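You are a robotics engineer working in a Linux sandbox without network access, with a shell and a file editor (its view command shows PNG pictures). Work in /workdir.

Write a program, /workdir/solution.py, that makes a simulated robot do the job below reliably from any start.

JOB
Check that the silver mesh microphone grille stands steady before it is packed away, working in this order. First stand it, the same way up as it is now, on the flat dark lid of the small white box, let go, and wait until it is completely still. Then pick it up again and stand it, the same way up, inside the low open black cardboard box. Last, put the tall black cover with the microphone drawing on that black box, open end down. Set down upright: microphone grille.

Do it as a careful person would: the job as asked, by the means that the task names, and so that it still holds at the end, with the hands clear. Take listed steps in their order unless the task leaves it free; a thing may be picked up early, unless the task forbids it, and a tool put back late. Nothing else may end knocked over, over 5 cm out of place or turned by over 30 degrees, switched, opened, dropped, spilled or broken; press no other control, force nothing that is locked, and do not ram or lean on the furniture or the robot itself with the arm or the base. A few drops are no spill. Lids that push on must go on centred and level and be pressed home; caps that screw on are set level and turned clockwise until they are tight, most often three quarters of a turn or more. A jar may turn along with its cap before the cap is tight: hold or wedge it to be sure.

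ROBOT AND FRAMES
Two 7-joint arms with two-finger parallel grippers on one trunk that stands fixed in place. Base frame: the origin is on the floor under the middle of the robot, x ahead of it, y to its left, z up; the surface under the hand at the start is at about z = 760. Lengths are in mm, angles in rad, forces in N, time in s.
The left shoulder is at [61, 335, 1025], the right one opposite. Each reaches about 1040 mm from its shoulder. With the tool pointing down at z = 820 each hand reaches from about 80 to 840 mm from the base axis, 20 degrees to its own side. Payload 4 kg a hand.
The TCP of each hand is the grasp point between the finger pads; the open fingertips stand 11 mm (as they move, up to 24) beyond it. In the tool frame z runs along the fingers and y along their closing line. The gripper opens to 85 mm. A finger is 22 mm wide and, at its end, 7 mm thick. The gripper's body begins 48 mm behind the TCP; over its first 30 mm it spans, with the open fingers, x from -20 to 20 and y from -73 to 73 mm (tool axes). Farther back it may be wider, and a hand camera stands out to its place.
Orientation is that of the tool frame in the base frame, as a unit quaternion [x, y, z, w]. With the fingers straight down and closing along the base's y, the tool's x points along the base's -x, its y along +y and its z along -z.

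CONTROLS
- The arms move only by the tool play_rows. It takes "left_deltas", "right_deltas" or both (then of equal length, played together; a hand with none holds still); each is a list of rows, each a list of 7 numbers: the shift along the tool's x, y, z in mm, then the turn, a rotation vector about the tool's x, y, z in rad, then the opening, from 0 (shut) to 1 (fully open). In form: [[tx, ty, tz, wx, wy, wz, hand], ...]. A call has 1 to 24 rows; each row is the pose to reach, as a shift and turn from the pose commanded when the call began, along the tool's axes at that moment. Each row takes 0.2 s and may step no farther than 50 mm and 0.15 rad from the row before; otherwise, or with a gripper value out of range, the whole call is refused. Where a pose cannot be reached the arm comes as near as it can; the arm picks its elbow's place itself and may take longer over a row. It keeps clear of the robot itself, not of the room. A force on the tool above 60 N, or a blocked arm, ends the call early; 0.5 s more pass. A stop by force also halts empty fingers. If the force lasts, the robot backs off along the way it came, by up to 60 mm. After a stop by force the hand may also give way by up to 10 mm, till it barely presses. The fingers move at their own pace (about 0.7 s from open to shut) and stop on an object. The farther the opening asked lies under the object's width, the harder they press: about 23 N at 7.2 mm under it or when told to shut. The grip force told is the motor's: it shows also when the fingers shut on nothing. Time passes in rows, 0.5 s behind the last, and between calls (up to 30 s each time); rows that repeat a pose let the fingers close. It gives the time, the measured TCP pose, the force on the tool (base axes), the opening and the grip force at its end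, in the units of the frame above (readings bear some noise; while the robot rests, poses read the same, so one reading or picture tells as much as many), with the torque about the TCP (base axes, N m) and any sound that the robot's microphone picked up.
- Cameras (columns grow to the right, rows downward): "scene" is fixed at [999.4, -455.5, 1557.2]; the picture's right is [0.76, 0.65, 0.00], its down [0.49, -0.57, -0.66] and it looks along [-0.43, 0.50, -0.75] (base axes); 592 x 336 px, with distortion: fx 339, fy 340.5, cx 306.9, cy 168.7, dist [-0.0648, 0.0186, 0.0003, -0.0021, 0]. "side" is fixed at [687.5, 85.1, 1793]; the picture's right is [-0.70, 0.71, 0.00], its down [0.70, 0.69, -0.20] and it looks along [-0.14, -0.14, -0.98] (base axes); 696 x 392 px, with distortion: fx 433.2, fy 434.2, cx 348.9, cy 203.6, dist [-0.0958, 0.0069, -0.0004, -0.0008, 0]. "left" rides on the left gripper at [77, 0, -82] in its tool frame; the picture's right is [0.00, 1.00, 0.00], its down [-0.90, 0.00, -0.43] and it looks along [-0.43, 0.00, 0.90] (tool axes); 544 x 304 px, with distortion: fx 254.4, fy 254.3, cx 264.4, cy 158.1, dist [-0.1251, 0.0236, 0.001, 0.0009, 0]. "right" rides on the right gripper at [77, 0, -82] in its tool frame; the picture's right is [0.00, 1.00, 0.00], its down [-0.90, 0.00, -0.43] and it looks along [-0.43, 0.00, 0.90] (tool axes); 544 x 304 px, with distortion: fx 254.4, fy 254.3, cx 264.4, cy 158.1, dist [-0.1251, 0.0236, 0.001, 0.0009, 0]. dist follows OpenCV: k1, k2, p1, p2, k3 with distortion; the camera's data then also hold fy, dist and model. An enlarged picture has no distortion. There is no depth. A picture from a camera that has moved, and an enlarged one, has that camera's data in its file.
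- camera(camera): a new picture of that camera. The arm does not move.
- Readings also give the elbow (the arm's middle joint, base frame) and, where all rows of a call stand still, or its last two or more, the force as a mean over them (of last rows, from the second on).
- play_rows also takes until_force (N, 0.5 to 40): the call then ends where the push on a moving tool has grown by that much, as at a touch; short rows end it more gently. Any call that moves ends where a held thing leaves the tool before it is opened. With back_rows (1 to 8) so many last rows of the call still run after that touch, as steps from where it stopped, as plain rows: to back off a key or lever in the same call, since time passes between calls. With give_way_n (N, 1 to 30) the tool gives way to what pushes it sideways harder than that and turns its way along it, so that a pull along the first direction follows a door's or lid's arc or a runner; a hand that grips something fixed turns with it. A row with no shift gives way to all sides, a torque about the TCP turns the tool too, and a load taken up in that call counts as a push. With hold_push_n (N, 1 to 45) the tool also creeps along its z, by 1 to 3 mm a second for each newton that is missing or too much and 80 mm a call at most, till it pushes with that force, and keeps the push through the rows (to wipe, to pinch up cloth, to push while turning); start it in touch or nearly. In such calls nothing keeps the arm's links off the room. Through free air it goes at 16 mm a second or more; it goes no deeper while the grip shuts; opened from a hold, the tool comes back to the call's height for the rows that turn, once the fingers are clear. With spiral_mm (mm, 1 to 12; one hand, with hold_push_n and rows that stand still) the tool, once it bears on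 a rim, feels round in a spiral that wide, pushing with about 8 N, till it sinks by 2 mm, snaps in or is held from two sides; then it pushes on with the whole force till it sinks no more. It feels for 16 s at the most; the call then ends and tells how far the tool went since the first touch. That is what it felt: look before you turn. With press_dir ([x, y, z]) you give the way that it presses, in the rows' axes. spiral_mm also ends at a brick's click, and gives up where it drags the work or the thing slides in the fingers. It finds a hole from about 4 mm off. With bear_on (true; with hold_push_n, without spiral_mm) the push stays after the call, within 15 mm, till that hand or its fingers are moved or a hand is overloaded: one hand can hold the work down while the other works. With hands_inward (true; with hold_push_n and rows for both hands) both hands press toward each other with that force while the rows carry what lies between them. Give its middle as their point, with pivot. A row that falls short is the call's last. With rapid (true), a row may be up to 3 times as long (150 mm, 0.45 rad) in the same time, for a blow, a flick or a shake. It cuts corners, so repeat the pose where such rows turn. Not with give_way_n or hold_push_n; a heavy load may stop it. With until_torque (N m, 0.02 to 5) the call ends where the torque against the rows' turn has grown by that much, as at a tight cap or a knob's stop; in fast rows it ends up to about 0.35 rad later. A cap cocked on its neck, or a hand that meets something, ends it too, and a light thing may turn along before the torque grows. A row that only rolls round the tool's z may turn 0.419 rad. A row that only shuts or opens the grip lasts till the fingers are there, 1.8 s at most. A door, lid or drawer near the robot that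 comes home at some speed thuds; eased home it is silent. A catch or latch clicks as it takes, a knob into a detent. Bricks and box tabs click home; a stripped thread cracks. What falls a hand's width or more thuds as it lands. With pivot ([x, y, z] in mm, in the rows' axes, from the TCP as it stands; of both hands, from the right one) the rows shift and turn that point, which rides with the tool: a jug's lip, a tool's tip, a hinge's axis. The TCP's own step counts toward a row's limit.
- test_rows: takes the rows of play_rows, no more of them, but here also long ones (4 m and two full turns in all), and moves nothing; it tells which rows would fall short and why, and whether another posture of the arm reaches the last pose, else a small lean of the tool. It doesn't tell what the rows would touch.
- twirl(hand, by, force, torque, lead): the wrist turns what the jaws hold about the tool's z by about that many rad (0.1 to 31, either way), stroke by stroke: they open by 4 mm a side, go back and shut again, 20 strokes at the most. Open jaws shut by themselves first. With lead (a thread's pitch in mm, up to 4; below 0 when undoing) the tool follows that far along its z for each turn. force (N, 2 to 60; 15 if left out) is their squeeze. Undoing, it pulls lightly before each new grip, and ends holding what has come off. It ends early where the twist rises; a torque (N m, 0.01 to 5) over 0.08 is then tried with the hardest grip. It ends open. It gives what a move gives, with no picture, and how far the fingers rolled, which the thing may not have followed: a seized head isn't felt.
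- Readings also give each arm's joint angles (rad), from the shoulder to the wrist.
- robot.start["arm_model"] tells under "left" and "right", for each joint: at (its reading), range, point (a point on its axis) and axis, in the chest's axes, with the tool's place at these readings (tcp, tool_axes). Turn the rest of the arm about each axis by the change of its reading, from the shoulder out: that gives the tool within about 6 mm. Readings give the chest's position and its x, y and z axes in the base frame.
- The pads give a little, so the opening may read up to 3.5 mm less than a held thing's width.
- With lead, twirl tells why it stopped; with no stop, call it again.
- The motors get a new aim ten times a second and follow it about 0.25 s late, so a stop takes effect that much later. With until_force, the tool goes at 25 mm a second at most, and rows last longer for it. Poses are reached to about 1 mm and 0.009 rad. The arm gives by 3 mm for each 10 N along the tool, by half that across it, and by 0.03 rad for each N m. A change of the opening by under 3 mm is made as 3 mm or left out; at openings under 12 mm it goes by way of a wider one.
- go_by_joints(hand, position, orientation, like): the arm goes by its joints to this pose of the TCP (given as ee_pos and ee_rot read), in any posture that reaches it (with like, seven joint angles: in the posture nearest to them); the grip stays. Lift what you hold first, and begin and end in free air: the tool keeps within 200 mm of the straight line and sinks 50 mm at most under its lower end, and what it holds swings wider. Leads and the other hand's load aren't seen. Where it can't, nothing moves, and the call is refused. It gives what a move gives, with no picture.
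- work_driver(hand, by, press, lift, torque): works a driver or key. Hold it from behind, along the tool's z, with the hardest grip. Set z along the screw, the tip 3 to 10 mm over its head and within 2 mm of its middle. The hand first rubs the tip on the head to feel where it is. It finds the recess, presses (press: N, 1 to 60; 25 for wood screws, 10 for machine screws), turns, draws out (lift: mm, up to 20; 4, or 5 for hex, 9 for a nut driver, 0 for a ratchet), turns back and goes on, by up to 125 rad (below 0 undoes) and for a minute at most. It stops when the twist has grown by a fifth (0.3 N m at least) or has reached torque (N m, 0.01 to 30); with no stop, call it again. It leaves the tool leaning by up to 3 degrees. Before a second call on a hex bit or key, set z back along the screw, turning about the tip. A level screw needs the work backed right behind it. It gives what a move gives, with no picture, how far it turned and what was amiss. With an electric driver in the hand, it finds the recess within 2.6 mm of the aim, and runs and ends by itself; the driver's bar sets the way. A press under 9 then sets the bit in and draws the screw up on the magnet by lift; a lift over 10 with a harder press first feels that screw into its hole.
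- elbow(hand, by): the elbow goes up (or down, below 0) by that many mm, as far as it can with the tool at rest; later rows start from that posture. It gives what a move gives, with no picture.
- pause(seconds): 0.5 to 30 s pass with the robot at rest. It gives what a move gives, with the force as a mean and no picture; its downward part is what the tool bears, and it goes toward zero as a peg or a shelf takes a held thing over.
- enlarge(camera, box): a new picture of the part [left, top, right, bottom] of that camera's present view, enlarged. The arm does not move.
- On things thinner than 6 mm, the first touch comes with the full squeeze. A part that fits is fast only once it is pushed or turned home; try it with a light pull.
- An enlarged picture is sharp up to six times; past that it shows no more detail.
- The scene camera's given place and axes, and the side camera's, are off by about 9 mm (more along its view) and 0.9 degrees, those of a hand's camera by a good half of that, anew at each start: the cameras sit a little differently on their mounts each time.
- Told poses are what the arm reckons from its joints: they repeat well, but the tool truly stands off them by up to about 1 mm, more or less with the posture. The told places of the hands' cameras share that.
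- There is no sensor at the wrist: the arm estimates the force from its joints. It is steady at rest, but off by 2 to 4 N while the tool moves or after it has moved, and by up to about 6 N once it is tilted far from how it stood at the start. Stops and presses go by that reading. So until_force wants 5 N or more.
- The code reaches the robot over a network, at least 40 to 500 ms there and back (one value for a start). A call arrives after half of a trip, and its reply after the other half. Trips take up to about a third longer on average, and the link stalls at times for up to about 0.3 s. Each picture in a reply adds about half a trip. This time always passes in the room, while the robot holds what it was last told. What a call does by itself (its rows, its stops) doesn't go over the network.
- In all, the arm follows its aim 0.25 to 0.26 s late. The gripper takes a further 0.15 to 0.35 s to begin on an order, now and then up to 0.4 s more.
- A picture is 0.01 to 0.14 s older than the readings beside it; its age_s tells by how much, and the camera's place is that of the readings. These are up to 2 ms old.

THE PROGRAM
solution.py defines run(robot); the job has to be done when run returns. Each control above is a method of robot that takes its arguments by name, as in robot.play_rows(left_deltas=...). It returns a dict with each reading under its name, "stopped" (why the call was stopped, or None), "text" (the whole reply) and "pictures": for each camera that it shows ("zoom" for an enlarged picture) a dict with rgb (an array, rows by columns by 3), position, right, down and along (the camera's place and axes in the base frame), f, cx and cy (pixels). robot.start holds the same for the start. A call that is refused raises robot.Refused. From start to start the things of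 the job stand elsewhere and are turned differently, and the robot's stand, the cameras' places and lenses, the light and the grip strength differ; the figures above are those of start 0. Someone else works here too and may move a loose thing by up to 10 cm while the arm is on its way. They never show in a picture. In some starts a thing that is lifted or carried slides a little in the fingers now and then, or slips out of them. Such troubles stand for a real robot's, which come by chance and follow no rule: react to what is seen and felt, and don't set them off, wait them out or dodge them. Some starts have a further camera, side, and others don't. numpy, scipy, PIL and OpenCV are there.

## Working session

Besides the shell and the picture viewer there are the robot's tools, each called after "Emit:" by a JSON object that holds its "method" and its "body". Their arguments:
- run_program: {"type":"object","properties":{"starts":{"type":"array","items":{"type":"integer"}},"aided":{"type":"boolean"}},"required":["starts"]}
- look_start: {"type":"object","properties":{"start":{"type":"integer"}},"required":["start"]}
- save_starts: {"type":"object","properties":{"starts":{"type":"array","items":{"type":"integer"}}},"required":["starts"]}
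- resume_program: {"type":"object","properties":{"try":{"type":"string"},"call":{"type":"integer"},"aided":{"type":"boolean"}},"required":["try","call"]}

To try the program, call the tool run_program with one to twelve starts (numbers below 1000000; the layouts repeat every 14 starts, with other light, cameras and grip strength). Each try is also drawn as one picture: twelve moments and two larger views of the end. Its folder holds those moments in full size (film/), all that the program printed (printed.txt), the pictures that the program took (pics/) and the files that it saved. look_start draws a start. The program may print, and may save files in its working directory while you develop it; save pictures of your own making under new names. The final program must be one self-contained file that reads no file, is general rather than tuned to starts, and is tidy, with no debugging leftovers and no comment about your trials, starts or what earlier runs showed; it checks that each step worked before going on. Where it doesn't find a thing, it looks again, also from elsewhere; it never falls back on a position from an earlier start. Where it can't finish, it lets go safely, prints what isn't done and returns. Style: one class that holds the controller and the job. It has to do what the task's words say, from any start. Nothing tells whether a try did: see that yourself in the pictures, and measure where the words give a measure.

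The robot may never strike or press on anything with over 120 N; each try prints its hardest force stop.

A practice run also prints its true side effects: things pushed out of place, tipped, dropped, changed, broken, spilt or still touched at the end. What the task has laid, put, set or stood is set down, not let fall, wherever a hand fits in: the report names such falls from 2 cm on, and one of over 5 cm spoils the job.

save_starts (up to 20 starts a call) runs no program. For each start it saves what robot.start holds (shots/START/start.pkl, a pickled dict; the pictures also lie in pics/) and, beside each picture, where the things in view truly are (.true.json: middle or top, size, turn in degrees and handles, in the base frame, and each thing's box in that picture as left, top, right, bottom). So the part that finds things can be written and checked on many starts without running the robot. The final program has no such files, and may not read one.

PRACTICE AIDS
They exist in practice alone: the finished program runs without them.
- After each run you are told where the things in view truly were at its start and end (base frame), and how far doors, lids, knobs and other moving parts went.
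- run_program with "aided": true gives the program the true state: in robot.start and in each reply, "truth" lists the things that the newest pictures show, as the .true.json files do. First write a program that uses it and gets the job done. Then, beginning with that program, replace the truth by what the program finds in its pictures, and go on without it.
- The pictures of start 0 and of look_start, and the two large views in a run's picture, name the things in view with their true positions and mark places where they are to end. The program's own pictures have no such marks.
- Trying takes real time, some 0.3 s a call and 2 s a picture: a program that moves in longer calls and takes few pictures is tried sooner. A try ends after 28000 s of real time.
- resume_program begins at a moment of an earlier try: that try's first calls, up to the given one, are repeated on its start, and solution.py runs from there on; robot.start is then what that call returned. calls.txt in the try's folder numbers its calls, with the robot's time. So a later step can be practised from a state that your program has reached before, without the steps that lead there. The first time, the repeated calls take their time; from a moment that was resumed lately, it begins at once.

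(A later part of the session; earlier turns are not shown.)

```bash
cd /workdir && wc -l src/*.py && cat src/d_robot.py
```

```text
   79 src/a_geometry.py
   83 src/b_shapes.py
  311 src/c_vision.py
  707 src/d_robot.py
   17 src/x1.py
   29 src/x2.py
   21 src/y_drop.py
   23 src/y_lay.py
   45 src/z_dev.py
 1315 total


# ---------------------------------------------------------------- the arm and its grasps

SHOULDER = np.array([61.0, 335.0, 1025.0])
UPPER_ARM, FOREARM, HAND = 421.0, 314.0, 310.0
FULLY_OPEN = 85.0
CRUISE = 970.0
LOW_CARRY = 35.0
MOST_SLIDE, MOST_SLIDE_AT_OUTSET = 42.0, 22.0
FAR_SIDE = 640.0
TILTS = (55, 60, 50, 65, 45, 70)
BOX_FLOOR = 4.0
FALL_HEIGHTS = np.array([0, 17, 34, 51])
SEAT_HEIGHT = {WHITE_BOX.name: WHITE_BOX.size[2], BLACK_BOX.name: BOX_FLOOR}
DESK_MIDDLE, DESK_REACH = np.array([610.0, 20.0, DESK]), (450, 420)
LOOKOUTS = (((420, 150, 1090), -110, 20), ((380, 20, 1080), -55, 35), ((370, 130, 1070), 15, 30),
            ((640, -130, 1020), -5, 55), ((600, 40, 1040), -25, 52))
HAND_SECTIONS = (0, 20, 42), (0, -20, 50), (0, -50, 70), (0, -80, 70), (0, -120, 45), (0, -170, 45), (90, -82, 25)
HAND_OUTLINE = np.array([(x, y, z) for x, z, half in HAND_SECTIONS for y in (-half, 0, half)])


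def strain(tool):
    """Zero where the left arm, elbow up, holds this tool pose with ease and safety; else roughly by how much not."""
    wrist = apply(tool, (0, 0, -HAND))
    span = np.linalg.norm(wrist - SHOULDER)
    out = (wrist - SHOULDER) / span
    raised = (UP - out * out[2]) / np.linalg.norm(out[:2])
    along = (UPPER_ARM ** 2 - FOREARM ** 2 + span ** 2) / (2 * span)
    forearm = (span - along) * out - raised * np.sqrt(max(0, UPPER_ARM ** 2 - along ** 2))
    bend = np.degrees(np.arccos(forearm @ tool[:3, 2] / np.linalg.norm(forearm)))
    askew = abs(heading_of(tool) - bearing(tool)) if place(tool)[0] > FAR_SIDE + 80 else 0
    wound = abs(heading_of(tool) + 60) if tool[2, 0] > 0 else 0
    excess = (span - 715, 300 - span, 190 - wrist[0], 3 * (bend - 100), 3 * (wound - 95), 3 * (askew - 30))
    return np.maximum(excess, 0).sum()


def clearance(tool, thing, at):
    """About how near the hand comes to a box."""
    outside = np.abs(apply(inverse(at) @ tool, HAND_OUTLINE) - thing.size[2] / 2 * UP) - thing.size / 2 - 20 * UP
    return np.linalg.norm(np.maximum(outside, 0), axis=1).min()


def standoff(tool, back, up, right=0):
    """A pose drawn back from another, along its level heading."""
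    return shifted(tool, apply(level((0, 0, 0), heading_of(tool)), (-back, -right, up)))


def close_by(a, b):
    return np.linalg.norm((place(a) - place(b))[:2]) < 170 and np.linalg.norm(turn_between(a, b)) < 30


def facing_away(at):
    """The same box pose, with its x axis pointing away from the shoulder."""
    return at if at[:3, 0] @ (place(at) - SHOULDER) > 0 else at @ level((0, 0, 0), 180)


def bearing(at):
    """The heading from the shoulder to a pose."""
    dx, dy, _ = place(at) - SHOULDER
    return np.degrees(np.arctan2(dy, dx))


def band_grasp(tilt):
    """The tool's pose, in the grille's frame, with the pads on its widest part."""
    return aimed((0, 0, BAND - 1), 0, tilt) @ pose((0, 0, -8.7))


def collar_grasp(tilt):
    """The pads on the grille's collar, their lowest corners just under its lower edge."""
    return aimed((1, 0, 45), 0, tilt) @ pose((11, 0, -23.7))


def cover_grasp(tilt):
    """The pads on the cover's sides at its near end, as far down as leaves its whole top in the camera's sight."""
    return aimed((-COVER.size[0] / 2, 0, COVER.size[2]), 0, tilt) @ pose((43 - tilt, 0, 26))


class GrillePacker:
    """The controller and the job.  A step that goes wrong raises RuntimeError and is tried anew."""

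    def __init__(self, robot):
        self.robot = robot
        self.state = dict(robot.start)
        self.aim = {hand: self.tool(hand) for hand in ('left', 'right')}
        self.opening = FULLY_OPEN
        self.first_picture = robot.start['pictures']['left']
        first_view = make_view(self.first_picture, pose())
        blank_fingers(first_view, self.tool(), self.state['left_grip_width'])
        self.mount = inverse(self.tool()) @ first_view.told
        self.mount_error = pose()
        self.desk_tint = first_view.desk_tone[1]
        self.calibration_views = [first_view]
        self.first_survey, self.overview = [], []
        self.known = {}
        self.unsettled = set()
        self.load = None
        self.troubles = RuntimeError, LookupError, ValueError, robot.Refused

    # ------------------------------------------------------------ moving

    def call(self, control, **arguments):
        reply = getattr(self.robot, control)(**arguments)
        self.state.update(reply)
        return reply

    def tool(self, hand='left'):
        turn = Rotation.from_quat(self.state[hand + '_ee_rot']).as_rotvec()
        return pose(self.state[hand + '_ee_pos'], np.degrees(turn))

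    def rows(self, poses, hand='left'):
        opening = self.opening / FULLY_OPEN if hand == 'left' else 1.0
        aim = self.aim[hand]
        return {hand + '_deltas': [np.r_[place(inverse(aim) @ p), np.radians(turn_between(aim, p)), opening].tolist()
                                   for p in poses]}

    def try_move(self, target, step=40, turn=7, hand='left', **options):
        """Goes straight to a pose, so many mm and degrees a row at most; tells whether it got there."""
        start = self.aim[hand]
        count = int(np.ceil(max(apart(start, target) / step, np.linalg.norm(turn_between(start, target)) / turn, 1)))
        way = [between(start, target, (i + 1) / count) for i in range(count)]
        for first in range(0, count, 24):
            leg = way[first:first + 24]
            stopped = self.call('play_rows', **self.rows(leg, hand), **options)['stopped']
            if not stopped and apart(self.tool(hand), leg[-1]) > 2.5:
                self.call('pause', seconds=1)
            tool = self.tool(hand)
            if stopped or apart(tool, leg[-1]) > 4 or np.linalg.norm(turn_between(tool, leg[-1])) > 2:
                self.aim[hand] = tool
                return False
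            self.aim[hand] = between(leg[-1], tool, 0.4)
        return True

    def move(self, target, **options):
        if not self.try_move(target, **options) and (self.state['stopped'] or not self.try_move(target, **options)):
            raise RuntimeError('the hand did not get through: %s' % (self.state['stopped'] or 'out of reach'))

    def grip(self, opening):
        self.opening = opening
        self.call('play_rows', **self.rows([self.aim['left']]))
        return self.state['left_grip_width']

    def rise(self, height=CRUISE):
        """Goes up to a height, and a little back where straight up is out of reach."""
        aim = self.aim['left']
        climb = height - place(aim)[2]
        if climb > 2:
            self.try_move(min((standoff(aim, back * climb, climb) for back in (0, 0.15, 0.3)), key=strain))
            if self.state['stopped']:
                raise RuntimeError('the hand did not get up: %s' % self.state['stopped'])

    def carry(self, target):
        """Goes up, across and down to a pose, over all that stands between; a load just off the desk stays low."""
        start = self.aim['left']
        if self.load and self.load_is_low():
            return self.carry_low(target)
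        height = max(place(start)[2], place(target)[2], 0 if close_by(start, target) else CRUISE)
        self.rise(height)
        step = self.load.pace if self.load else 30
        self.move(shifted(target, (height - place(target)[2]) * UP), step=step, turn=6)
        if place(target)[2] < height - 2:
            self.move(target, step=step)

    def load_is_low(self):
        return place(self.tool())[0] < FAR_SIDE and place(self.tool() @ self.load.held)[2] < DESK + LOW_CARRY + 10

    def carry_low(self, target):
        """Carries a load low over the open desk and round the cover, rising to a pose on the last leg."""
        def cost(via):
            way = [between(a, b, eighths / 8) for a, b in ((start, via), (via, target)) for eighths in range(1, 9)]
            crowding = sum(max(0, 40 - clearance(tool, COVER, self.known[COVER.name])) for tool in way)
            return (apart(start, via) + 1.1 * apart(via, target) + 5 * max(map(strain, way))
                    + 10 * crowding * (self.load.thing is not COVER))

        def through(x, y, turn):
            at = level((x, y, place(start)[2]), turn)
            midway = between(start, target, apart(start, at) / (apart(start, at) + apart(at, target)))
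            return at @ shifted(midway, -place(midway))

        self.rise(place(self.holding(pose((DESK + LOW_CARRY) * UP)))[2])
        self.check_load(MOST_SLIDE_AT_OUTSET)
        start = self.aim['left']
        options = product(range(320, 561, 40), range(-200, 226, 25), (0, -25))
        self.move(min((through(*option) for option in options), key=cost), step=self.load.pace, turn=6)
        self.check_load(MOST_SLIDE_AT_OUTSET)
        self.move(target, step=self.load.pace, turn=6)

    def swing(self, target):
        """Takes the empty hand to a pose, the arm ending with elbow up and wrist unwound."""
        if strain(target) > 25:
            raise RuntimeError('the place is out of safe reach')
        if close_by(self.aim['left'], target):
            return self.carry(target)
        self.withdraw()
        over = standoff(target, max(place(target)[0] - FAR_SIDE, 0), max(CRUISE + 20 - place(target)[2], 0))
        like = [-np.radians(bearing(over @ pose((0, 0, -HAND)))), 0.6, 0, 1.7, 0, 0, 0]
        try:
            self.call('go_by_joints', hand='left', position=place(over).tolist(), like=like,
                      orientation=Rotation.from_matrix(over[:3, :3]).as_quat().tolist())
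            self.aim['left'] = self.tool()
        except self.robot.Refused:
            self.move(over)
        if apart(self.aim['left'], target) > 3:
            self.move(target)

    def withdraw(self):
        """Takes the hand up, and back from the crowded far side of the desk."""
        self.rise()
        x, _, z = place(self.aim['left'])
        if x > FAR_SIDE + 20:
            self.move(shifted(self.aim['left'], (FAR_SIDE - x, 0.4 * (x - FAR_SIDE), max(CRUISE + 20 - z, 0))))

    # ------------------------------------------------------------ looking

    def look(self, points=None, at_load=False):
        """A view from the hand, enlarged round the given points; fingers and load are left out, unless looked at."""
        width, height = self.first_picture['rgb'].shape[1::-1]
        half = np.array([width, height]) / 2
        zoom = 1
        if points is not None:
            points = apply(inverse(self.tool() @ self.mount @ self.mount_error), points)
            pixels = cv2.projectPoints(points, np.zeros(3), np.zeros(3), lens_of(self.first_picture),
                                       np.array(self.first_picture['dist']))[0][:, 0]
            zoom = np.clip(np.min(2 * half / (np.ptp(pixels, axis=0) * 1.15 + 10)), 1, 6)
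        if zoom < 1.3:
            picture = self.call('camera', camera='left')['pictures']['left']
        else:
            middle = np.clip((pixels.min(0) + pixels.max(0)) / 2, half / zoom, 2 * half - half / zoom)
            box = [int(n) for n in (*(middle - half / zoom), *(middle + half / zoom))]
            picture = self.call('enlarge', camera='left', box=box)['pictures']['zoom']
        view = make_view(picture, self.mount_error, self.desk_tint)
        if not at_load:
            blank_fingers(view, self.tool(), self.state['left_grip_width'])
            if self.load:
                blank(view, apply(self.tool() @ self.load.held, self.load.thing.edges.reshape(-1, 3) * 1.04))
        return view

    def calibrate(self, views):
        self.calibration_views += views
        self.mount_error = mount_error(self.calibration_views)
        for view in self.calibration_views:
            view.camera = view.told @ self.mount_error

    def survey(self, sidestep=0):
        self.overview = [] if self.known or sidestep else self.calibration_views[:1]
        self.grip(FULLY_OPEN)
        views = []
        for position, heading, tilt in LOOKOUTS:
            self.swing(aimed(np.add(position, (0, sidestep, 0)), heading, tilt))
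            views.append(self.look())
        self.overview += views
        self.first_survey = self.first_survey or views
        self.calibrate(views if len(self.calibration_views) < 12 else [])

    def examine(self, thing, guess):
        """Measures a thing in a close view of where it is thought to be; its pose, or None."""
        view = self.look(apply(guess, thing.corners))
        found = refine_widely(thing, guess, [view], np.array([1.5, 1.5, 0, 0, 0, 0 if thing.round else 1.5]), 4)
        found = refine_grille(found, view) if thing is GRILLE else found
        if not recognised(thing, found, view):
            return None
        self.known[thing.name] = found
        return found

    def spot(self, thing, guess, reach=120):
        """Looks from where the hand is for a thing within reach of a guess; its pose, or None."""
        if lean_of(guess) > 1:
            return self.examine(thing, guess)
        for candidate in candidates(thing, [self.look()], place(guess), (reach, reach), 6)[:3]:
            turn = (heading_of(candidate) - heading_of(guess) + 90) % 180 - 90
            found = self.examine(thing, level(place(candidate), heading_of(guess) + (0 if thing.round else turn)))
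            if found is not None:
                return found
        return None

    def search(self, thing):
        """Looks the whole desk over, from ever other places, until the thing is recognised."""
        for sidestep in (0, 60, -60):
            if sidestep or not self.overview:
                self.survey(sidestep)
            found = self.search_changes() if thing is GRILLE and thing.name in self.known and not sidestep else None
            if found is not None:
                return found
            heights = FALL_HEIGHTS if thing is GRILLE and (sidestep or thing.name in self.unsettled) else 0
            for guess in candidates(thing, self.overview, DESK_MIDDLE, DESK_REACH, 8, heights)[:4]:
                view = max(self.overview[-len(LOOKOUTS):], key=lambda v: edge_merit(thing, guess[None], [v])[0])
                self.swing(view.told @ inverse(self.mount))
                found = self.spot(thing, guess, 18)
                if found is not None:
                    return found
        raise LookupError('the %s was not found' % thing.name)

    def search_changes(self):
        """Looks down on the places that have changed for the grille, standing or on its side; its pose, or None."""
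        best, clearest = None, 0
        for middle in changed_places(self.first_survey, self.overview[-len(LOOKOUTS):], 3):
            over = min((aimed((*middle[:2], CRUISE), heading, 25) for heading in range(-150, 30, 15)), key=strain)
            if strain(over) > 25:
                continue
            self.swing(over)
            view = self.look(middle + 70 * COMPASS)
< truncated lines 312-408 >
... a box beside the load is where it was."""
        at = self.known[box.name]
        view = self.look(apply(at, box.corners))
        seen = refine(box, at, [view], (1.5, 1.5, 0, 0, 0, 0.7))
        return recognised(box, seen, view, 0.12) and apart(seen, at) < 3

    def confirm(self, box, goal_on, height):
        """The grille's goal on a box, once the box has been seen twice in the same place."""
        at = self.known[box.name]
        if apart(self.tool(), at) < 200 and self.still_there(box):
            return goal_on(at)
        for _ in range(4):
            self.carry(standoff(self.holding(goal_on(at)), 80, height))
            self.check_load()
            if self.still_there(box):
                return goal_on(at)
            before, at = at, self.glance(box, goal_on(at), 130, height + 30, 110)
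            if apart(at, before) < 3:
                return goal_on(at)
        raise RuntimeError('the %s keeps moving' % box.name)

    def set_down(self, at, height):
        """Lowers the grille from some height over its place till it is felt to stand there, and lets go."""
        over = shifted(at, height * UP)
        for _ in range(3):
            self.carry(self.holding(over))
            if apart(self.check_load(), over) > 2.5:
                self.move(self.holding(over), step=5, turn=2)
            if self.try_move(self.holding(shifted(at, 11 * UP)), step=10, turn=3, until_force=8):
                self.check_load()
                if self.try_move(self.holding(shifted(at, -9 * UP)), step=2.5, turn=2, until_force=5):
                    continue
            felt = self.check_load()
            if abs(place(felt)[2] - place(at)[2]) < 5 and lean_of(felt) < 10:
                return self.let_go(level(place(felt), heading_of(at)))
        raise RuntimeError('the grille did not come down on its place')

    def let_go(self, at):
        self.known[self.load.thing.name] = at
        self.grip(self.load.release)
        self.load = None
        self.move(shifted(self.aim['left'], 25 * UP), step=8)

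    # ------------------------------------------------------------ the job

    def rests_at(self, box, grille):
        """Tells whether the grille is on the white box's lid, or on the black box's floor."""
        x, y, z = np.abs(apply(inverse(self.known[box.name]) @ grille, BAND * UP) - (SEAT_HEIGHT[box.name] + BAND) * UP)
        return x < box.size[0] / 2 - 15 and y < box.size[1] / 2 - 15 and z < 12

    def stands_at(self, box, grille):
        return grille is not None and self.rests_at(box, grille) and lean_of(grille) < 8

    def plan_grille(self, at, grasp, goal):
        """The grille's pose, turned to the heading best for taking it to a goal, and the grasp."""
        def cost(option):
            heading, tilt = option
            tool = turned(at, heading) @ grasp(tilt)
            crowding = sum(max(0, 30 - clearance(tool, thing, self.known[thing.name])) for thing in in_the_way)
            strains = strain(tool) + strain(standoff(tool, 50, CRUISE - place(tool)[2])) + strain(goal @ grasp(tilt))
            return 5 * strains + 10 * crowding + abs(heading - heading_of(goal)) + 3 * abs(tilt - TILTS[0])

        boxes = WHITE_BOX, BLACK_BOX
        in_the_way = (COVER,) if any(self.rests_at(box, at) for box in boxes) else (COVER, *boxes)
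        heading, tilt = min(product(heading_of(goal) + np.arange(-130, 70, 10), TILTS), key=cost)
        return turned(at, heading), grasp(tilt)

    def find_grille(self, goal):
        def viewpoint(at):
            tool = np.matmul(*self.plan_grille(straightened(GRILLE, at), band_grasp, goal))
            return standoff(tool, 50, CRUISE - 15 - place(tool)[2])

        at = self.find(GRILLE, viewpoint)
        if self.rests_at(BLACK_BOX, at) and lean_of(at) > 1:
            self.tip_upright(at, goal)
            at = self.find(GRILLE, viewpoint)
        return settled(at, DESK + BOX_FLOOR * self.rests_at(BLACK_BOX, at), DESK + WHITE_BOX.size[2])

    def tip_upright(self, at, goal):
        """Rights a grille that leans on a wall of the black box, with the shut fingertips in its collar."""
        top = straightened(GRILLE, at)
        dipped = standoff(np.matmul(*self.plan_grille(top, collar_grasp, goal)), -2, 7)
        push = (apply(at, BAND * UP) - place(top)) * (1.2, 1.2, 0) + (DESK + BOX_FLOOR - place(top)[2]) * UP
        self.grip(0)
        self.carry(shifted(dipped, 25 * UP))
        for target in (dipped, shifted(dipped, push)):
            self.try_move(target, step=3, until_force=6)
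        self.move(shifted(self.aim['left'], 25 * UP), step=8)
        self.grip(FULLY_OPEN)
        self.find_box(BLACK_BOX)
        self.unsettled.add(GRILLE.name)

    def take_grille(self, at, goal, by_collar):
        """Takes the grille by its widest part, or by its collar, which leaves the fingers above the black box."""
        if by_collar:
            at, grasp = self.plan_grille(at, collar_grasp, goal)
            self.take(GRILLE, at, grasp, 48, width=31.4, squeeze=4, release=38.4, pace=5)
        elif lies(at):
            self.take_toppled(at)
        else:
            self.take_by_band(*self.plan_grille(at, band_grasp, goal))
        self.unsettled.discard(GRILLE.name)

    def take_by_band(self, at, grasp, thing=GRILLE):
        self.take(thing, at, grasp, 66, width=47.4, squeeze=4, release=64.4, pace=28)

    def take_toppled(self, at):
        """Takes a lying grille as if it stood, the hand leaning back over it, and unwinds the wrist."""
        def room(grasp):
            return clearance(at @ grasp, COVER, self.known[COVER.name])

        grasp = min(map(band_grasp, (65, 70, 60)), key=lambda grasp: strain(at @ grasp) + max(0, 20 - room(grasp)))
        if room(grasp) < 5:
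            raise RuntimeError('the toppled grille lies too near the cover')
        self.swing(shifted(at @ grasp, 100 * UP))
        self.take_by_band(at, grasp, TOPPLED_GRILLE)
        self.rise()
        unwound = heading_of(self.tool()) + np.degrees(self.state['left_joint angles'][6])
        self.move(aimed((480, 100, CRUISE), unwound, 25))

    def find_box(self, box):
        return self.find(box, lambda at: standoff(aimed(place(at), bearing(at), TILTS[0]), 100, 180))

    def stand_on_lid(self):
        def on_lid(box):
            return level(place(box) + WHITE_BOX.size[2] * UP, bearing(box))

        goal = on_lid(self.find_box(WHITE_BOX))
        self.calibrate([self.look()])
        self.find_cover()
        at = self.find_grille(goal)
        self.take_grille(at, goal, by_collar=self.rests_at(BLACK_BOX, at))
        self.set_down(self.confirm(WHITE_BOX, on_lid, 35), 25)
        self.move(standoff(self.aim['left'], 40, 40), step=20)
        self.wait_till_still(self.known[GRILLE.name])

    def wait_till_still(self, goal):
        before = None
        for _ in range(8):
            self.call('pause', seconds=2)
            now = self.spot(GRILLE, goal, 36)
            if not self.stands_at(WHITE_BOX, now):
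                break
            if before is not None and apart(before, now) < 0.4:
                return
            before = now
        raise RuntimeError('the grille does not stand still on the lid')

    def stand_in_box(self):
        def in_box(box):
            return facing_away(box) @ pose((-15, 0, BOX_FLOOR))

        goal = in_box(self.find_box(BLACK_BOX))
        at = self.find_grille(goal)
        inside = self.rests_at(BLACK_BOX, at)
        if not inside and not self.stands_at(WHITE_BOX, at):
            self.stand_on_lid()
            at = self.find_grille(goal)
        self.take_grille(at, goal, by_collar=True)
        goal = in_box(self.known[BLACK_BOX.name]) if inside else self.confirm(BLACK_BOX, in_box, 60)
        self.set_down(goal, max(place(self.tool() @ self.load.held)[2] - place(goal)[2], 12))
        self.grip(FULLY_OPEN)
        self.find_box(BLACK_BOX)
        self.calibrate([self.look()])
        if not self.stands_at(BLACK_BOX, self.spot(GRILLE, self.known[GRILLE.name], 36)):
            raise RuntimeError('the grille does not stand in the black box')

    def plan_cover(self, at, box):
        """The cover's pose, turned to the end best for taking it to the box, and the grasp."""
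        def cost(option):
            grasp = cover_grasp(option[1])
            tool = option[0] @ grasp
            strains = strain(tool) + strain(standoff(tool, 20, 120)) + strain(shifted(box @ grasp, 70 * UP))
            return strains + abs(option[1] - TILTS[0])

        at, tilt = min(product((at, at @ level((0, 0, 0), 180)), TILTS), key=cost)
        return at, cover_grasp(tilt)

    def find_cover(self):
        box = facing_away(self.known[BLACK_BOX.name])
        at = self.find(COVER, lambda at: standoff(np.matmul(*self.plan_cover(at, box)), 20, 120))
        return self.plan_cover(at, box)

    def covered(self):
        """Tells whether the cover stands level and all the way down where the black box is."""
        box = facing_away(self.known[BLACK_BOX.name])
        seat = box @ pose(BOX_FLOOR * UP)
        self.swing(standoff(seat @ cover_grasp(TILTS[0]), 50, 95))
        view = self.look(apply(seat, COVER.corners))
        cover = refine_widely(COVER, seat, [view], np.array([3, 2, 2, 1, 1, 1.5]), 2)
        top = apply(inverse(seat) @ cover, COVER.size[2] * UP) - COVER.size[2] * UP
        open_box = refine(BLACK_BOX, box, [view], (4, 4, 0, 0, 0, 2))
        still_open = match(BLACK_BOX, open_box, view)[1] > match(COVER, cover, view)[1] - 0.15
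        return (recognised(COVER, cover, view) and not still_open
                and np.all(np.abs(top) < (15, 12, 6)) and lean_of(cover) < 5)

    def cover_box(self):
        if COVER.name not in self.unsettled:
            self.find_box(BLACK_BOX)
        elif apart(self.known[COVER.name], self.known[BLACK_BOX.name]) < 60 and self.covered():
            return
        box = facing_away(self.known[BLACK_BOX.name])
        self.take(COVER, *self.find_cover(), FULLY_OPEN, width=70.2, squeeze=2.7, release=FULLY_OPEN, pace=22)
        for tries in range(4):
            seen = self.glance(BLACK_BOX, box, 100, 100, 210)
            if tries or apart(seen, box) > 4:
                box = facing_away(seen)
            self.move(standoff(self.holding(box), 100, 100), step=self.load.pace)
            self.check_load()
            self.move(self.holding(shifted(box, 72 * UP)), step=self.load.pace)
            if self.fit_cover(box):
                break
            self.move(shifted(self.aim['left'], (place(box)[2] + 72 - place(self.check_load())[2]) * UP), step=8)
        else:
            raise RuntimeError('the cover does not go over the box')
        self.unsettled.add(COVER.name)
        self.let_go(box)
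        if not self.covered():
            raise RuntimeError('the cover does not sit on the box')

    def fit_cover(self, box):
        """Hooks the leaning cover over a corner of the box, levels it and slides it home; tells whether it went."""
        corner = np.array([-56, -31, 0.0])

        def at(x, y, z, roll=0, pitch=0):
            return self.holding(box @ pose(corner + (x, y, BLACK_BOX.size[2] + z), (roll, -pitch, 0)) @ pose(-corner))

        self.move(at(-4, -3, 9, 7, 4), step=8, turn=2)
        self.check_load()
        held = self.load.held
        for stage in ((-4, -3, -5, 7, 4), (3, -3, -5, 7, 4), (2.5, -3, -5, 7), (2.5, 3, -5, 7),
                      (2.2, 2.4, -5), (2, 2, -16)):
            if not self.try_move(at(*stage), step=2.5, turn=1, until_force=7):
                return False
        self.check_load()
        if apart(held, self.load.held) > 4:
            return False
        self.try_move(at(2, 2, BOX_FLOOR - BLACK_BOX.size[2] - 4), step=4, turn=1, until_force=6)
        return place(self.check_load())[2] < DESK + BOX_FLOOR + 3

    def put_back(self):
        """Stands a low load on the spot, any other where it stood; if it has swung, it is rolled upright."""
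        load = self.load
        with suppress(RuntimeError):
            self.check_load()
        at, edge = self.tool() @ load.held, pose((load.thing.size[0] / 2, 0, 0))
        if self.load_is_low() and not lies(at):
            load.grasp, load.origin = self.tool(), level((*place(at @ edge)[:2], DESK), heading_of(at)) @ inverse(edge)
            self.unsettled.add(load.thing.name)
        swing = turn_between(load.origin, load.grasp @ load.held)[1]
        leans = *np.arange(swing, 0, -8), 0
        way = [self.holding(load.origin @ edge @ pose(turn=(0, lean, 0)) @ inverse(edge)) for lean in leans]
        way = [shifted(load.grasp, place(tool) - place(load.grasp)) for tool in way]
        if np.linalg.norm((place(self.tool()) - place(way[0]))[:2]) > 15:
            self.carry(shifted(way[0], 60 * UP))
        for tool in way:
            self.try_move(shifted(tool, -2 * UP), step=5, turn=3, until_force=6)
        self.let_go(load.origin)

    def recover(self):
        """Puts back a load that is still held, or notes where it was lost, and takes the hand clear."""
        self.call('pause', seconds=1)
        if self.load and self.still_holds():
            with suppress(RuntimeError):
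                self.put_back()
        if self.load:
            lost = self.tool() @ self.load.held
            self.known[self.load.thing.name] = level((*place(lost)[:2], DESK + FALL_HEIGHTS.mean()), heading_of(lost))
            self.unsettled.add(self.load.thing.name)
        self.load = None
        self.grip(max(self.opening, min(self.state['left_grip_width'] + 7, FULLY_OPEN)))
        self.try_move(shifted(self.aim['left'], 30 * UP), step=10)
        self.grip(FULLY_OPEN)

    def attempt(self, step):
        patience = 7
        while patience > 0:
            try:
                step()
                return True
            except self.troubles as trouble:
                print('Setback:', trouble)
                patience -= 3 if isinstance(trouble, LookupError) else 1
                with suppress(*self.troubles):
                    self.recover()
        return False

    def prepare(self):
        self.move(aimed((420, -400, 1330), 160, -45), hand='right')
        for thing in (WHITE_BOX, BLACK_BOX, COVER, GRILLE):
            if thing.name not in self.known:
                self.search(thing)

    def run(self):
        steps = ((self.prepare, 'finding the things'),
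                 (self.stand_on_lid, 'standing the grille on the white box'),
                 (self.stand_in_box, 'standing the grille in the black box'),
                 (self.cover_box, 'putting the cover on the black box'))
        for number, (step, _) in enumerate(steps):
            if not self.attempt(step):
                print('Not done:', '; '.join(name for _, name in steps[number:]))
                break
        else:
            print('Done: the grille stood steady and is packed under its cover.')
        with suppress(*self.troubles):
            self.withdraw()


def run(robot):
    GrillePacker(robot).run()
```

```bash
cd /workdir && sed -n 310,410p src/d_robot.py
```

```text
                best, clearest = lying, clear
        return best

    def find(self, thing, viewpoint):
        """Goes to viewpoint(the thing's pose) and measures the thing from there."""
        guess = self.known[thing.name]
        if thing.name in self.unsettled or lies(guess):
            self.survey()
            guess = fallen(thing, straightened(thing, guess), self.overview)
        for _ in range(4):
            guess = self.search(thing) if guess is None else guess
            if lies(guess):
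                return guess
            self.swing(viewpoint(guess))
            found = self.spot(thing, guess)
            if found is None:
                self.overview = []
            elif apart(found, guess) < 15:
                return found
            guess = found
        raise RuntimeError('the %s does not stay in sight' % thing.name)

    def fit_load(self, thing, guess):
        """Close views of a thing in the fingers, and the pose that fits them best."""
        views = [self.look(apply(guess, part), at_load=True) for part in (thing.corners, *thing.details)]
        freedom = np.array([1.5, 0.7, 1.5, 0, 2, 0 if thing.round else 0.5])
        further = [sagged(guess, self.tool())] if self.load and thing is COVER else []
        found = refine_widely(thing, guess, views, freedom, (3, 1, 3, 1, 4, 1), *further)
        _, clear, miss = match(thing, found, views[0])
        if clear < 0.9 * thing.least_clarity or miss > 0.7:
            raise RuntimeError('the %s does not show in the fingers' % thing.name)
        return views, refine(thing, found, views, freedom / 2)

    def still_holds(self):
        return abs(self.state['left_grip_width'] - self.load.width) < 6 and self.state['left_grasp_force'] > 1.5

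    def check_load(self, most_slide=MOST_SLIDE):
        """Tells where the load is, allowing for its foot to have slid so far in the fingers since it was taken."""
        load = self.load
        for _ in range(2):
            if not self.still_holds():
                raise RuntimeError('the %s slipped out' % load.thing.name)
            guess = self.tool() @ load.held @ load.fit_bias
            views, found = self.fit_load(load.thing, guess)
            if shift_in_view(load.thing, guess, found, views[0]) < (1.1 if load.thing.round else 1.5):
                break
            load.held = inverse(self.tool()) @ found @ inverse(load.fit_bias)
        if apart(load.grasp @ load.held, load.origin) > most_slide:
            raise RuntimeError('the %s has slid far in the fingers' % load.thing.name)
        return self.tool() @ load.held

    # ------------------------------------------------------------ picking and placing

    def take(self, thing, at, grasp, opening, width, squeeze, release, pace):
        """Picks up the thing standing at a pose, looking again at each stage of the way down."""
        self.grip(opening)
        for back, up in ((10, 50), (0, 0), (0, 0)):
            self.move(standoff(at @ grasp, back, up), step=30 if up else 10, **({} if up else {'until_force': 10}))
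            before, at = at, self.examine(thing, at)
            if at is None or apart(at, before) > 12:
                raise RuntimeError('the %s has moved' % thing.name)
            if not up and apart(at, before) < 2:
                break
        if abs(self.grip(width - squeeze) - width) > 2.5 or self.state['left_grasp_force'] < 2:
            raise RuntimeError('the %s is not gripped' % thing.name)
        at = shifted(at, -place(inverse(self.tool()) @ at)[1] * self.tool()[:3, 1])
        views, fit = self.fit_load(thing, at)
        at = refine(thing, at, views, (1.5, 0.7, 0, 0, 0, 0 if thing.round else 0.5))
        self.load = SimpleNamespace(thing=thing, held=inverse(self.tool()) @ at, fit_bias=inverse(at) @ fit,
                                    width=width, origin=at, grasp=self.tool(), release=release, pace=pace)
        self.move(shifted(self.tool(), 11 * UP), step=6)
        if place(self.check_load())[2] < place(at)[2] + 4:
            raise RuntimeError('the %s did not come up' % thing.name)

    def holding(self, at):
        """The tool pose that puts the load at a pose."""
        return at @ inverse(self.load.held)

    def glance(self, box, goal, back, up, right):
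        """Measures a box anew, from a place where the load does not hide it."""
        self.carry(standoff(self.holding(goal), back, up, right))
        self.check_load()
        at = self.spot(box, self.known[box.name])
        if at is None:
            raise RuntimeError('the %s is gone from its place' % box.name)
        return at

    def still_there(self, box):
        """Tells whether what shows of a box beside the load is where it was."""
        at = self.known[box.name]
        view = self.look(apply(at, box.corners))
        seen = refine(box, at, [view], (1.5, 1.5, 0, 0, 0, 0.7))
        return recognised(box, seen, view, 0.12) and apart(seen, at) < 3

    def confirm(self, box, goal_on, height):
        """The grille's goal on a box, once the box has been seen twice in the same place."""
        at = self.known[box.name]
        if apart(self.tool(), at) < 200 and self.still_there(box):
            return goal_on(at)
        for _ in range(4):
            self.carry(standoff(self.holding(goal_on(at)), 80, height))
```

```bash
cd /workdir && ls runs | tail -40; cat src/b_shapes.py; cat src/z_dev.py; cat mkres2.py; cat mk.sh
```

```text
038_start63
038_start64
038_start65
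039_start1
039_start2
039_start5
039_start9
040_start12
040_start2
040_start3
040_start60
040_start64
041_start66
041_start67
041_start68
041_start69
041_start70
041_start71
041_start72
041_start73
041_start74
041_start75
041_start76
041_start77
042_start10089
042_start1080
042_start2081
042_start3082
042_start4083
042_start5084
042_start6085
042_start7086
042_start78
042_start79
042_start8087
042_start9088
043_start2081
044_start2081
045_start2081
046_start4083


# ---------------------------------------------------------------- shapes
# A shape is a set of short edge pieces and of spots of known tone, each with the direction from
# which it can be seen.  Its origin is the middle of its foot, and x runs along its longer side.
# A tone is a range of brightness and of purple tint, in log colours against those of the desk.

BAND = 24.0
ALONG_PIECE = np.linspace(0.1, 0.9, 5)
BRIGHTNESS_AND_TINT = np.array([(1 / 3, 0.5), (1 / 3, -1), (1 / 3, 0.5)], np.float32)
BLACK, DARK = (-3, -0.15, -0.6, 0.15), (-1.6, -0.1, -0.3, 0.15)
MAUVE, WHITE = (-0.7, 0.018, 0.25, 0.1), (0.35, -0.1, 2, 0.1)


def sides(length, width):
    """(first corner, second corner, outward direction) for the four sides of a rectangle."""
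    corners = np.array([(1, -1, 0), (1, 1, 0), (-1, 1, 0), (-1, -1, 0)]) * (length / 2, width / 2, 0)
    return zip(corners, np.roll(corners, -1, 0), COMPASS)


def line(a, b, facing, pieces):
    return [(a + np.outer((i + ALONG_PIECE) / pieces, b - a), facing) for i in range(pieces)]


def rectangle(length, width, height, out=0, up=1, pieces=3):
    return [piece for a, b, n in sides(length, width)
            for piece in line(a + height * UP, b + height * UP, out * n + up * UP, pieces)]


def uprights(length, width, height):
    return [piece for a, b, n in sides(length, width) for corner in (a, b)
            for piece in line(corner, corner + height * UP, n - 0.25 * UP, 2)]


def circle(radius, height, out=0, up=1):
    angles = (np.arange(12)[:, None] + ALONG_PIECE) * np.pi / 6
    spokes = np.stack([np.cos(angles), np.sin(angles), 0 * angles], -1)
    return [(radius * s + height * UP, out * s[2] + up * UP) for s in spokes]


def outline(profile):
    """Both sides of a round thing as seen along its x axis, from (height, radius) points."""
    halves = [np.array([(0, side * radius, height) for height, radius in profile]) for side in (-1, 1)]
    return [piece for half in halves for a, b in zip(half, half[1:]) for piece in line(a, b, (-1, 0, 0), 1)]


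def top_spots(length, width, height, tone):
    return [((x * length, y * width, height), UP, tone) for x in (-0.38, 0, 0.38) for y in (-0.33, 0, 0.33)]


def wall_spots(length, width, height, tone, out=1):
    return [(a + part * (b - a) + height * UP, out * n - 0.35 * UP, tone)
            for a, b, n in sides(length, width) for part in (0.15, 0.38, 0.62, 0.85)]


def shape(name, size, least_clarity, pieces, spots=(), details=()):
    edges, edge_facing = (np.array(part) for part in zip(*pieces))
    spots, spot_facing, tones = (np.reshape([spot[i] for spot in spots], (-1, n)) for i, n in enumerate((3, 3, 4)))
    return SimpleNamespace(name=name, size=np.array(size, float), round=size[0] == size[1],
                           corners=np.array(list(product((-0.5, 0.5), (-0.5, 0.5), (0, 1)))) * size,
                           least_clarity=least_clarity, details=details, edges=edges, edge_facing=edge_facing,
                           spots=spots, spot_facing=spot_facing, tones=tones)


GRILLE_RINGS = (circle(16.35, 55) + circle(14.25, 55) + circle(14.25, 48, -1, -0.2) + circle(16.35, 48, 1, -0.2)
                + circle(24, BAND, 1, 0.3))
GRILLE = shape('grille', (48, 48, 55), 0.5, GRILLE_RINGS)
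TOPPLED_GRILLE = shape('grille', GRILLE.size, 0.32, GRILLE_RINGS)  # its collar gets little light
GRILLE_FROM_SIDE = shape('grille', GRILLE.size, 0.47,
                         outline(((0, 0), (0, 11.5), (6, 18.3), (12, 21), (18, 23.7), (30, 23.5), (39, 19.7), (48, 16),
                                  (55.3, 16.35)))
                         + [piece for radius, height in ((24, 22.3), (24, 25.7), (16.35, 47.5), (16.35, 55.3))
                            for piece in circle(radius, height, 1, 0)[3:9]])
WHITE_BOX = shape('white box', (102, 87, 51), 0.4,
                  rectangle(102, 87, 51) + rectangle(90, 78, 0, 1, -0.18),
                  top_spots(102, 87, 51, MAUVE) + wall_spots(96, 81, 18, WHITE))
BLACK_BOX = shape('black box', (112, 62, 50), 0.58,
                  rectangle(112, 62, 50) + rectangle(106, 56, 50),
                  wall_spots(112, 62, 35, BLACK) + wall_spots(106, 56, 35, BLACK, -1))
COVER = shape('cover', (120, 70, 126), 0.46,
              rectangle(119.4, 69.3, 126, pieces=6) + rectangle(120, 70, 0, 1, -0.2) + uprights(120, 70, 126),
              top_spots(120, 70, 126, DARK),
              [list(product(end, (-35, 35), [126])) for end in ((-60, -35), (25, 60))])


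import pickle as _pk, traceback as _tb, builtins as _bi
np.set_printoptions(precision=1,suppress=True,linewidth=200)
_N={'grille':'microphone grille','cover':'microphone box lid','white box':'cable box lid','black box':'microphone box'}
_D=SimpleNamespace(log=None,T={},rec=[],n=0,ev=[],pic=0,t=0)
def _P(*a): _bi.print('%3d %5.1f'%(_D.n,_D.t),*a,file=_D.log,flush=True)
def print(*a): _P('PRINT',*a);_bi.print(*a)
def _err(thing,p):
    t=_D.T.get(_N[thing.name])
    if not t or p is None:return None
    c=apply(p,(0,0,thing.size[2]/2));e=c-t['centre']
    if thing is WHITE_BOX:e[2]=0
    return np.r_[e,0 if thing.round else (heading_of(p)-t['yaw']+45)%90-45,lean_of(p),t['tilt']]
_rec=recognised
def recognised(thing,at,view,*a):
    r=_rec(thing,at,view,*a);e=_err(thing,at);m=match(thing,at,view)
    _P('   see' if r else '   NOT',thing.name,'pic',_D.pic,place(at),'err',e,'m %.2f %.2f %.2f'%m)
    _D.ev.append(dict(pic=_D.pic,thing=thing.name,at=at,err=e,m=m,ok=r,where=[f.name for f in _tb.extract_stack()[-6:-1]]));return r
class Dev(GrillePacker):
    def call(s,control,**k):
        r=super().call(control,**k);_D.n+=1;_D.t=r.get('time_s',_D.t)
        for t in r.get('truth',[]):
            if 'centre' in t and t['name'] in _N.values():
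                o=_D.T.get(t['name'])
                if o and not s.load and np.linalg.norm(np.subtract(o['centre'],t['centre']))>6:_P('MOVED',t['name'],o['centre'],o['yaw'],'->',t['centre'],t['yaw'],t['tilt'])
                _D.T[t['name']]=t
        if control in('camera','enlarge'):
            _D.pic+=1;_D.rec.append(dict(tool=s.tool(),w=s.state['left_grip_width'],T=dict(_D.T),load=s.load and (s.load.thing.name,s.load.held),me=s.mount_error,tint=s.desk_tint,n=_D.n))
        elif 'right_deltas' not in k:
            extra=[l for l in r['text'].split('\n') if not l.startswith(('left_','right_','time','chest','truth','stopped')) and 'joints allow' not in l]
            T=s.tool();_P(control[:4],place(T),'az %.0f t %.0f'%(heading_of(T),180-lean_of(T)),'F',r.get('left_ft_force'),'w',r.get('left_grip_width'),r.get('left_grasp_force'),'q',np.array(r.get('left_joint angles')),'el %.0f'%r['left_elbow'][2],('STOP '+r['stopped'][:90]) if r['stopped'] else '',extra or '')
        return r
    def calibrate(s,v):
        super().calibrate(v);_P('cal',np.round(place(s.mount_error),2).tolist(),np.round(turn_between(pose(),s.mount_error),2).tolist())
    def attempt(s,step): _P('=====',step.__name__);return super().attempt(step)
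def run(robot):
    _D.log=open('log.txt','w')
    try:Dev(robot).run()
    finally:_pk.dump((_D.rec,_D.ev),open('rec.pkl','wb'))
_cl=Dev.check_load
def _check(s,*a):
    th=s.load.thing;g=s.tool()@s.load.held;r=_cl(s,*a)
    _P('   load',th.name,'pic',_D.pic,place(r),'err',_err(th,r),'shift',place(inverse(g)@r),turn_between(g,r));_D.ev.append(dict(pic=_D.pic,thing=th.name,at=r,err=_err(th,r),m=(0,0,0),ok=True,where=['load']));return r
Dev.check_load=_check
# mkres2.py RUN(non-dev) "code" : dev build that resumes with offline calibration and true poses of the boxes (practice only)
from dv import *
import sys,os
d=glob.glob(f'runs/{sys.argv[1]}*')[0]
fs=[f for f in sorted(glob.glob(d+'/pics/*_left.png'))][:6]
vs=[lv(f) for f in fs];me=mount_error(vs);tint=float(vs[0].desk_tone[1])
k=int(d.split('start')[1])%14;T=truth(k)
known={}
for th in (WHITE_BOX,BLACK_BOX,COVER,GRILLE):
    t=T[NAMES[th.name]];known[th.name]=level((*t['centre'][:2],760),t['yaw']+(90 if t['size'][0]<t['size'][1] else 0)).tolist()
os.system('sh mk.sh dev')
open('solution.py','a').write(f'''
def run(robot):
    _D.log=open('log.txt','w')
    start=dict(robot.start);start.update(robot.camera(camera='left'))
    s=Dev(type('R',(),dict(start=start,Refused=robot.Refused,__getattr__=lambda _,k:getattr(robot,k)))())
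    s.known={{k:np.array(v) for k,v in {known}.items()}};s.mount_error=np.array({me.tolist()});s.desk_tint={tint}
    s.calibrate=lambda v:None;s.opening=min(85,start['left_grip_width'])
    try:
        exec({sys.argv[2]!r},dict(globals(),s=s,robot=robot))
    finally:_pk.dump((_D.rec,_D.ev),open('rec.pkl','wb'))
''')
cd /workdir; cat src/a_geometry.py src/b_shapes.py src/c_vision.py src/d_robot.py > solution.py; [ "$1" = dev ] && cat src/z_dev.py >> solution.py; python -B -c "import solution"; wc -l solution.py
```

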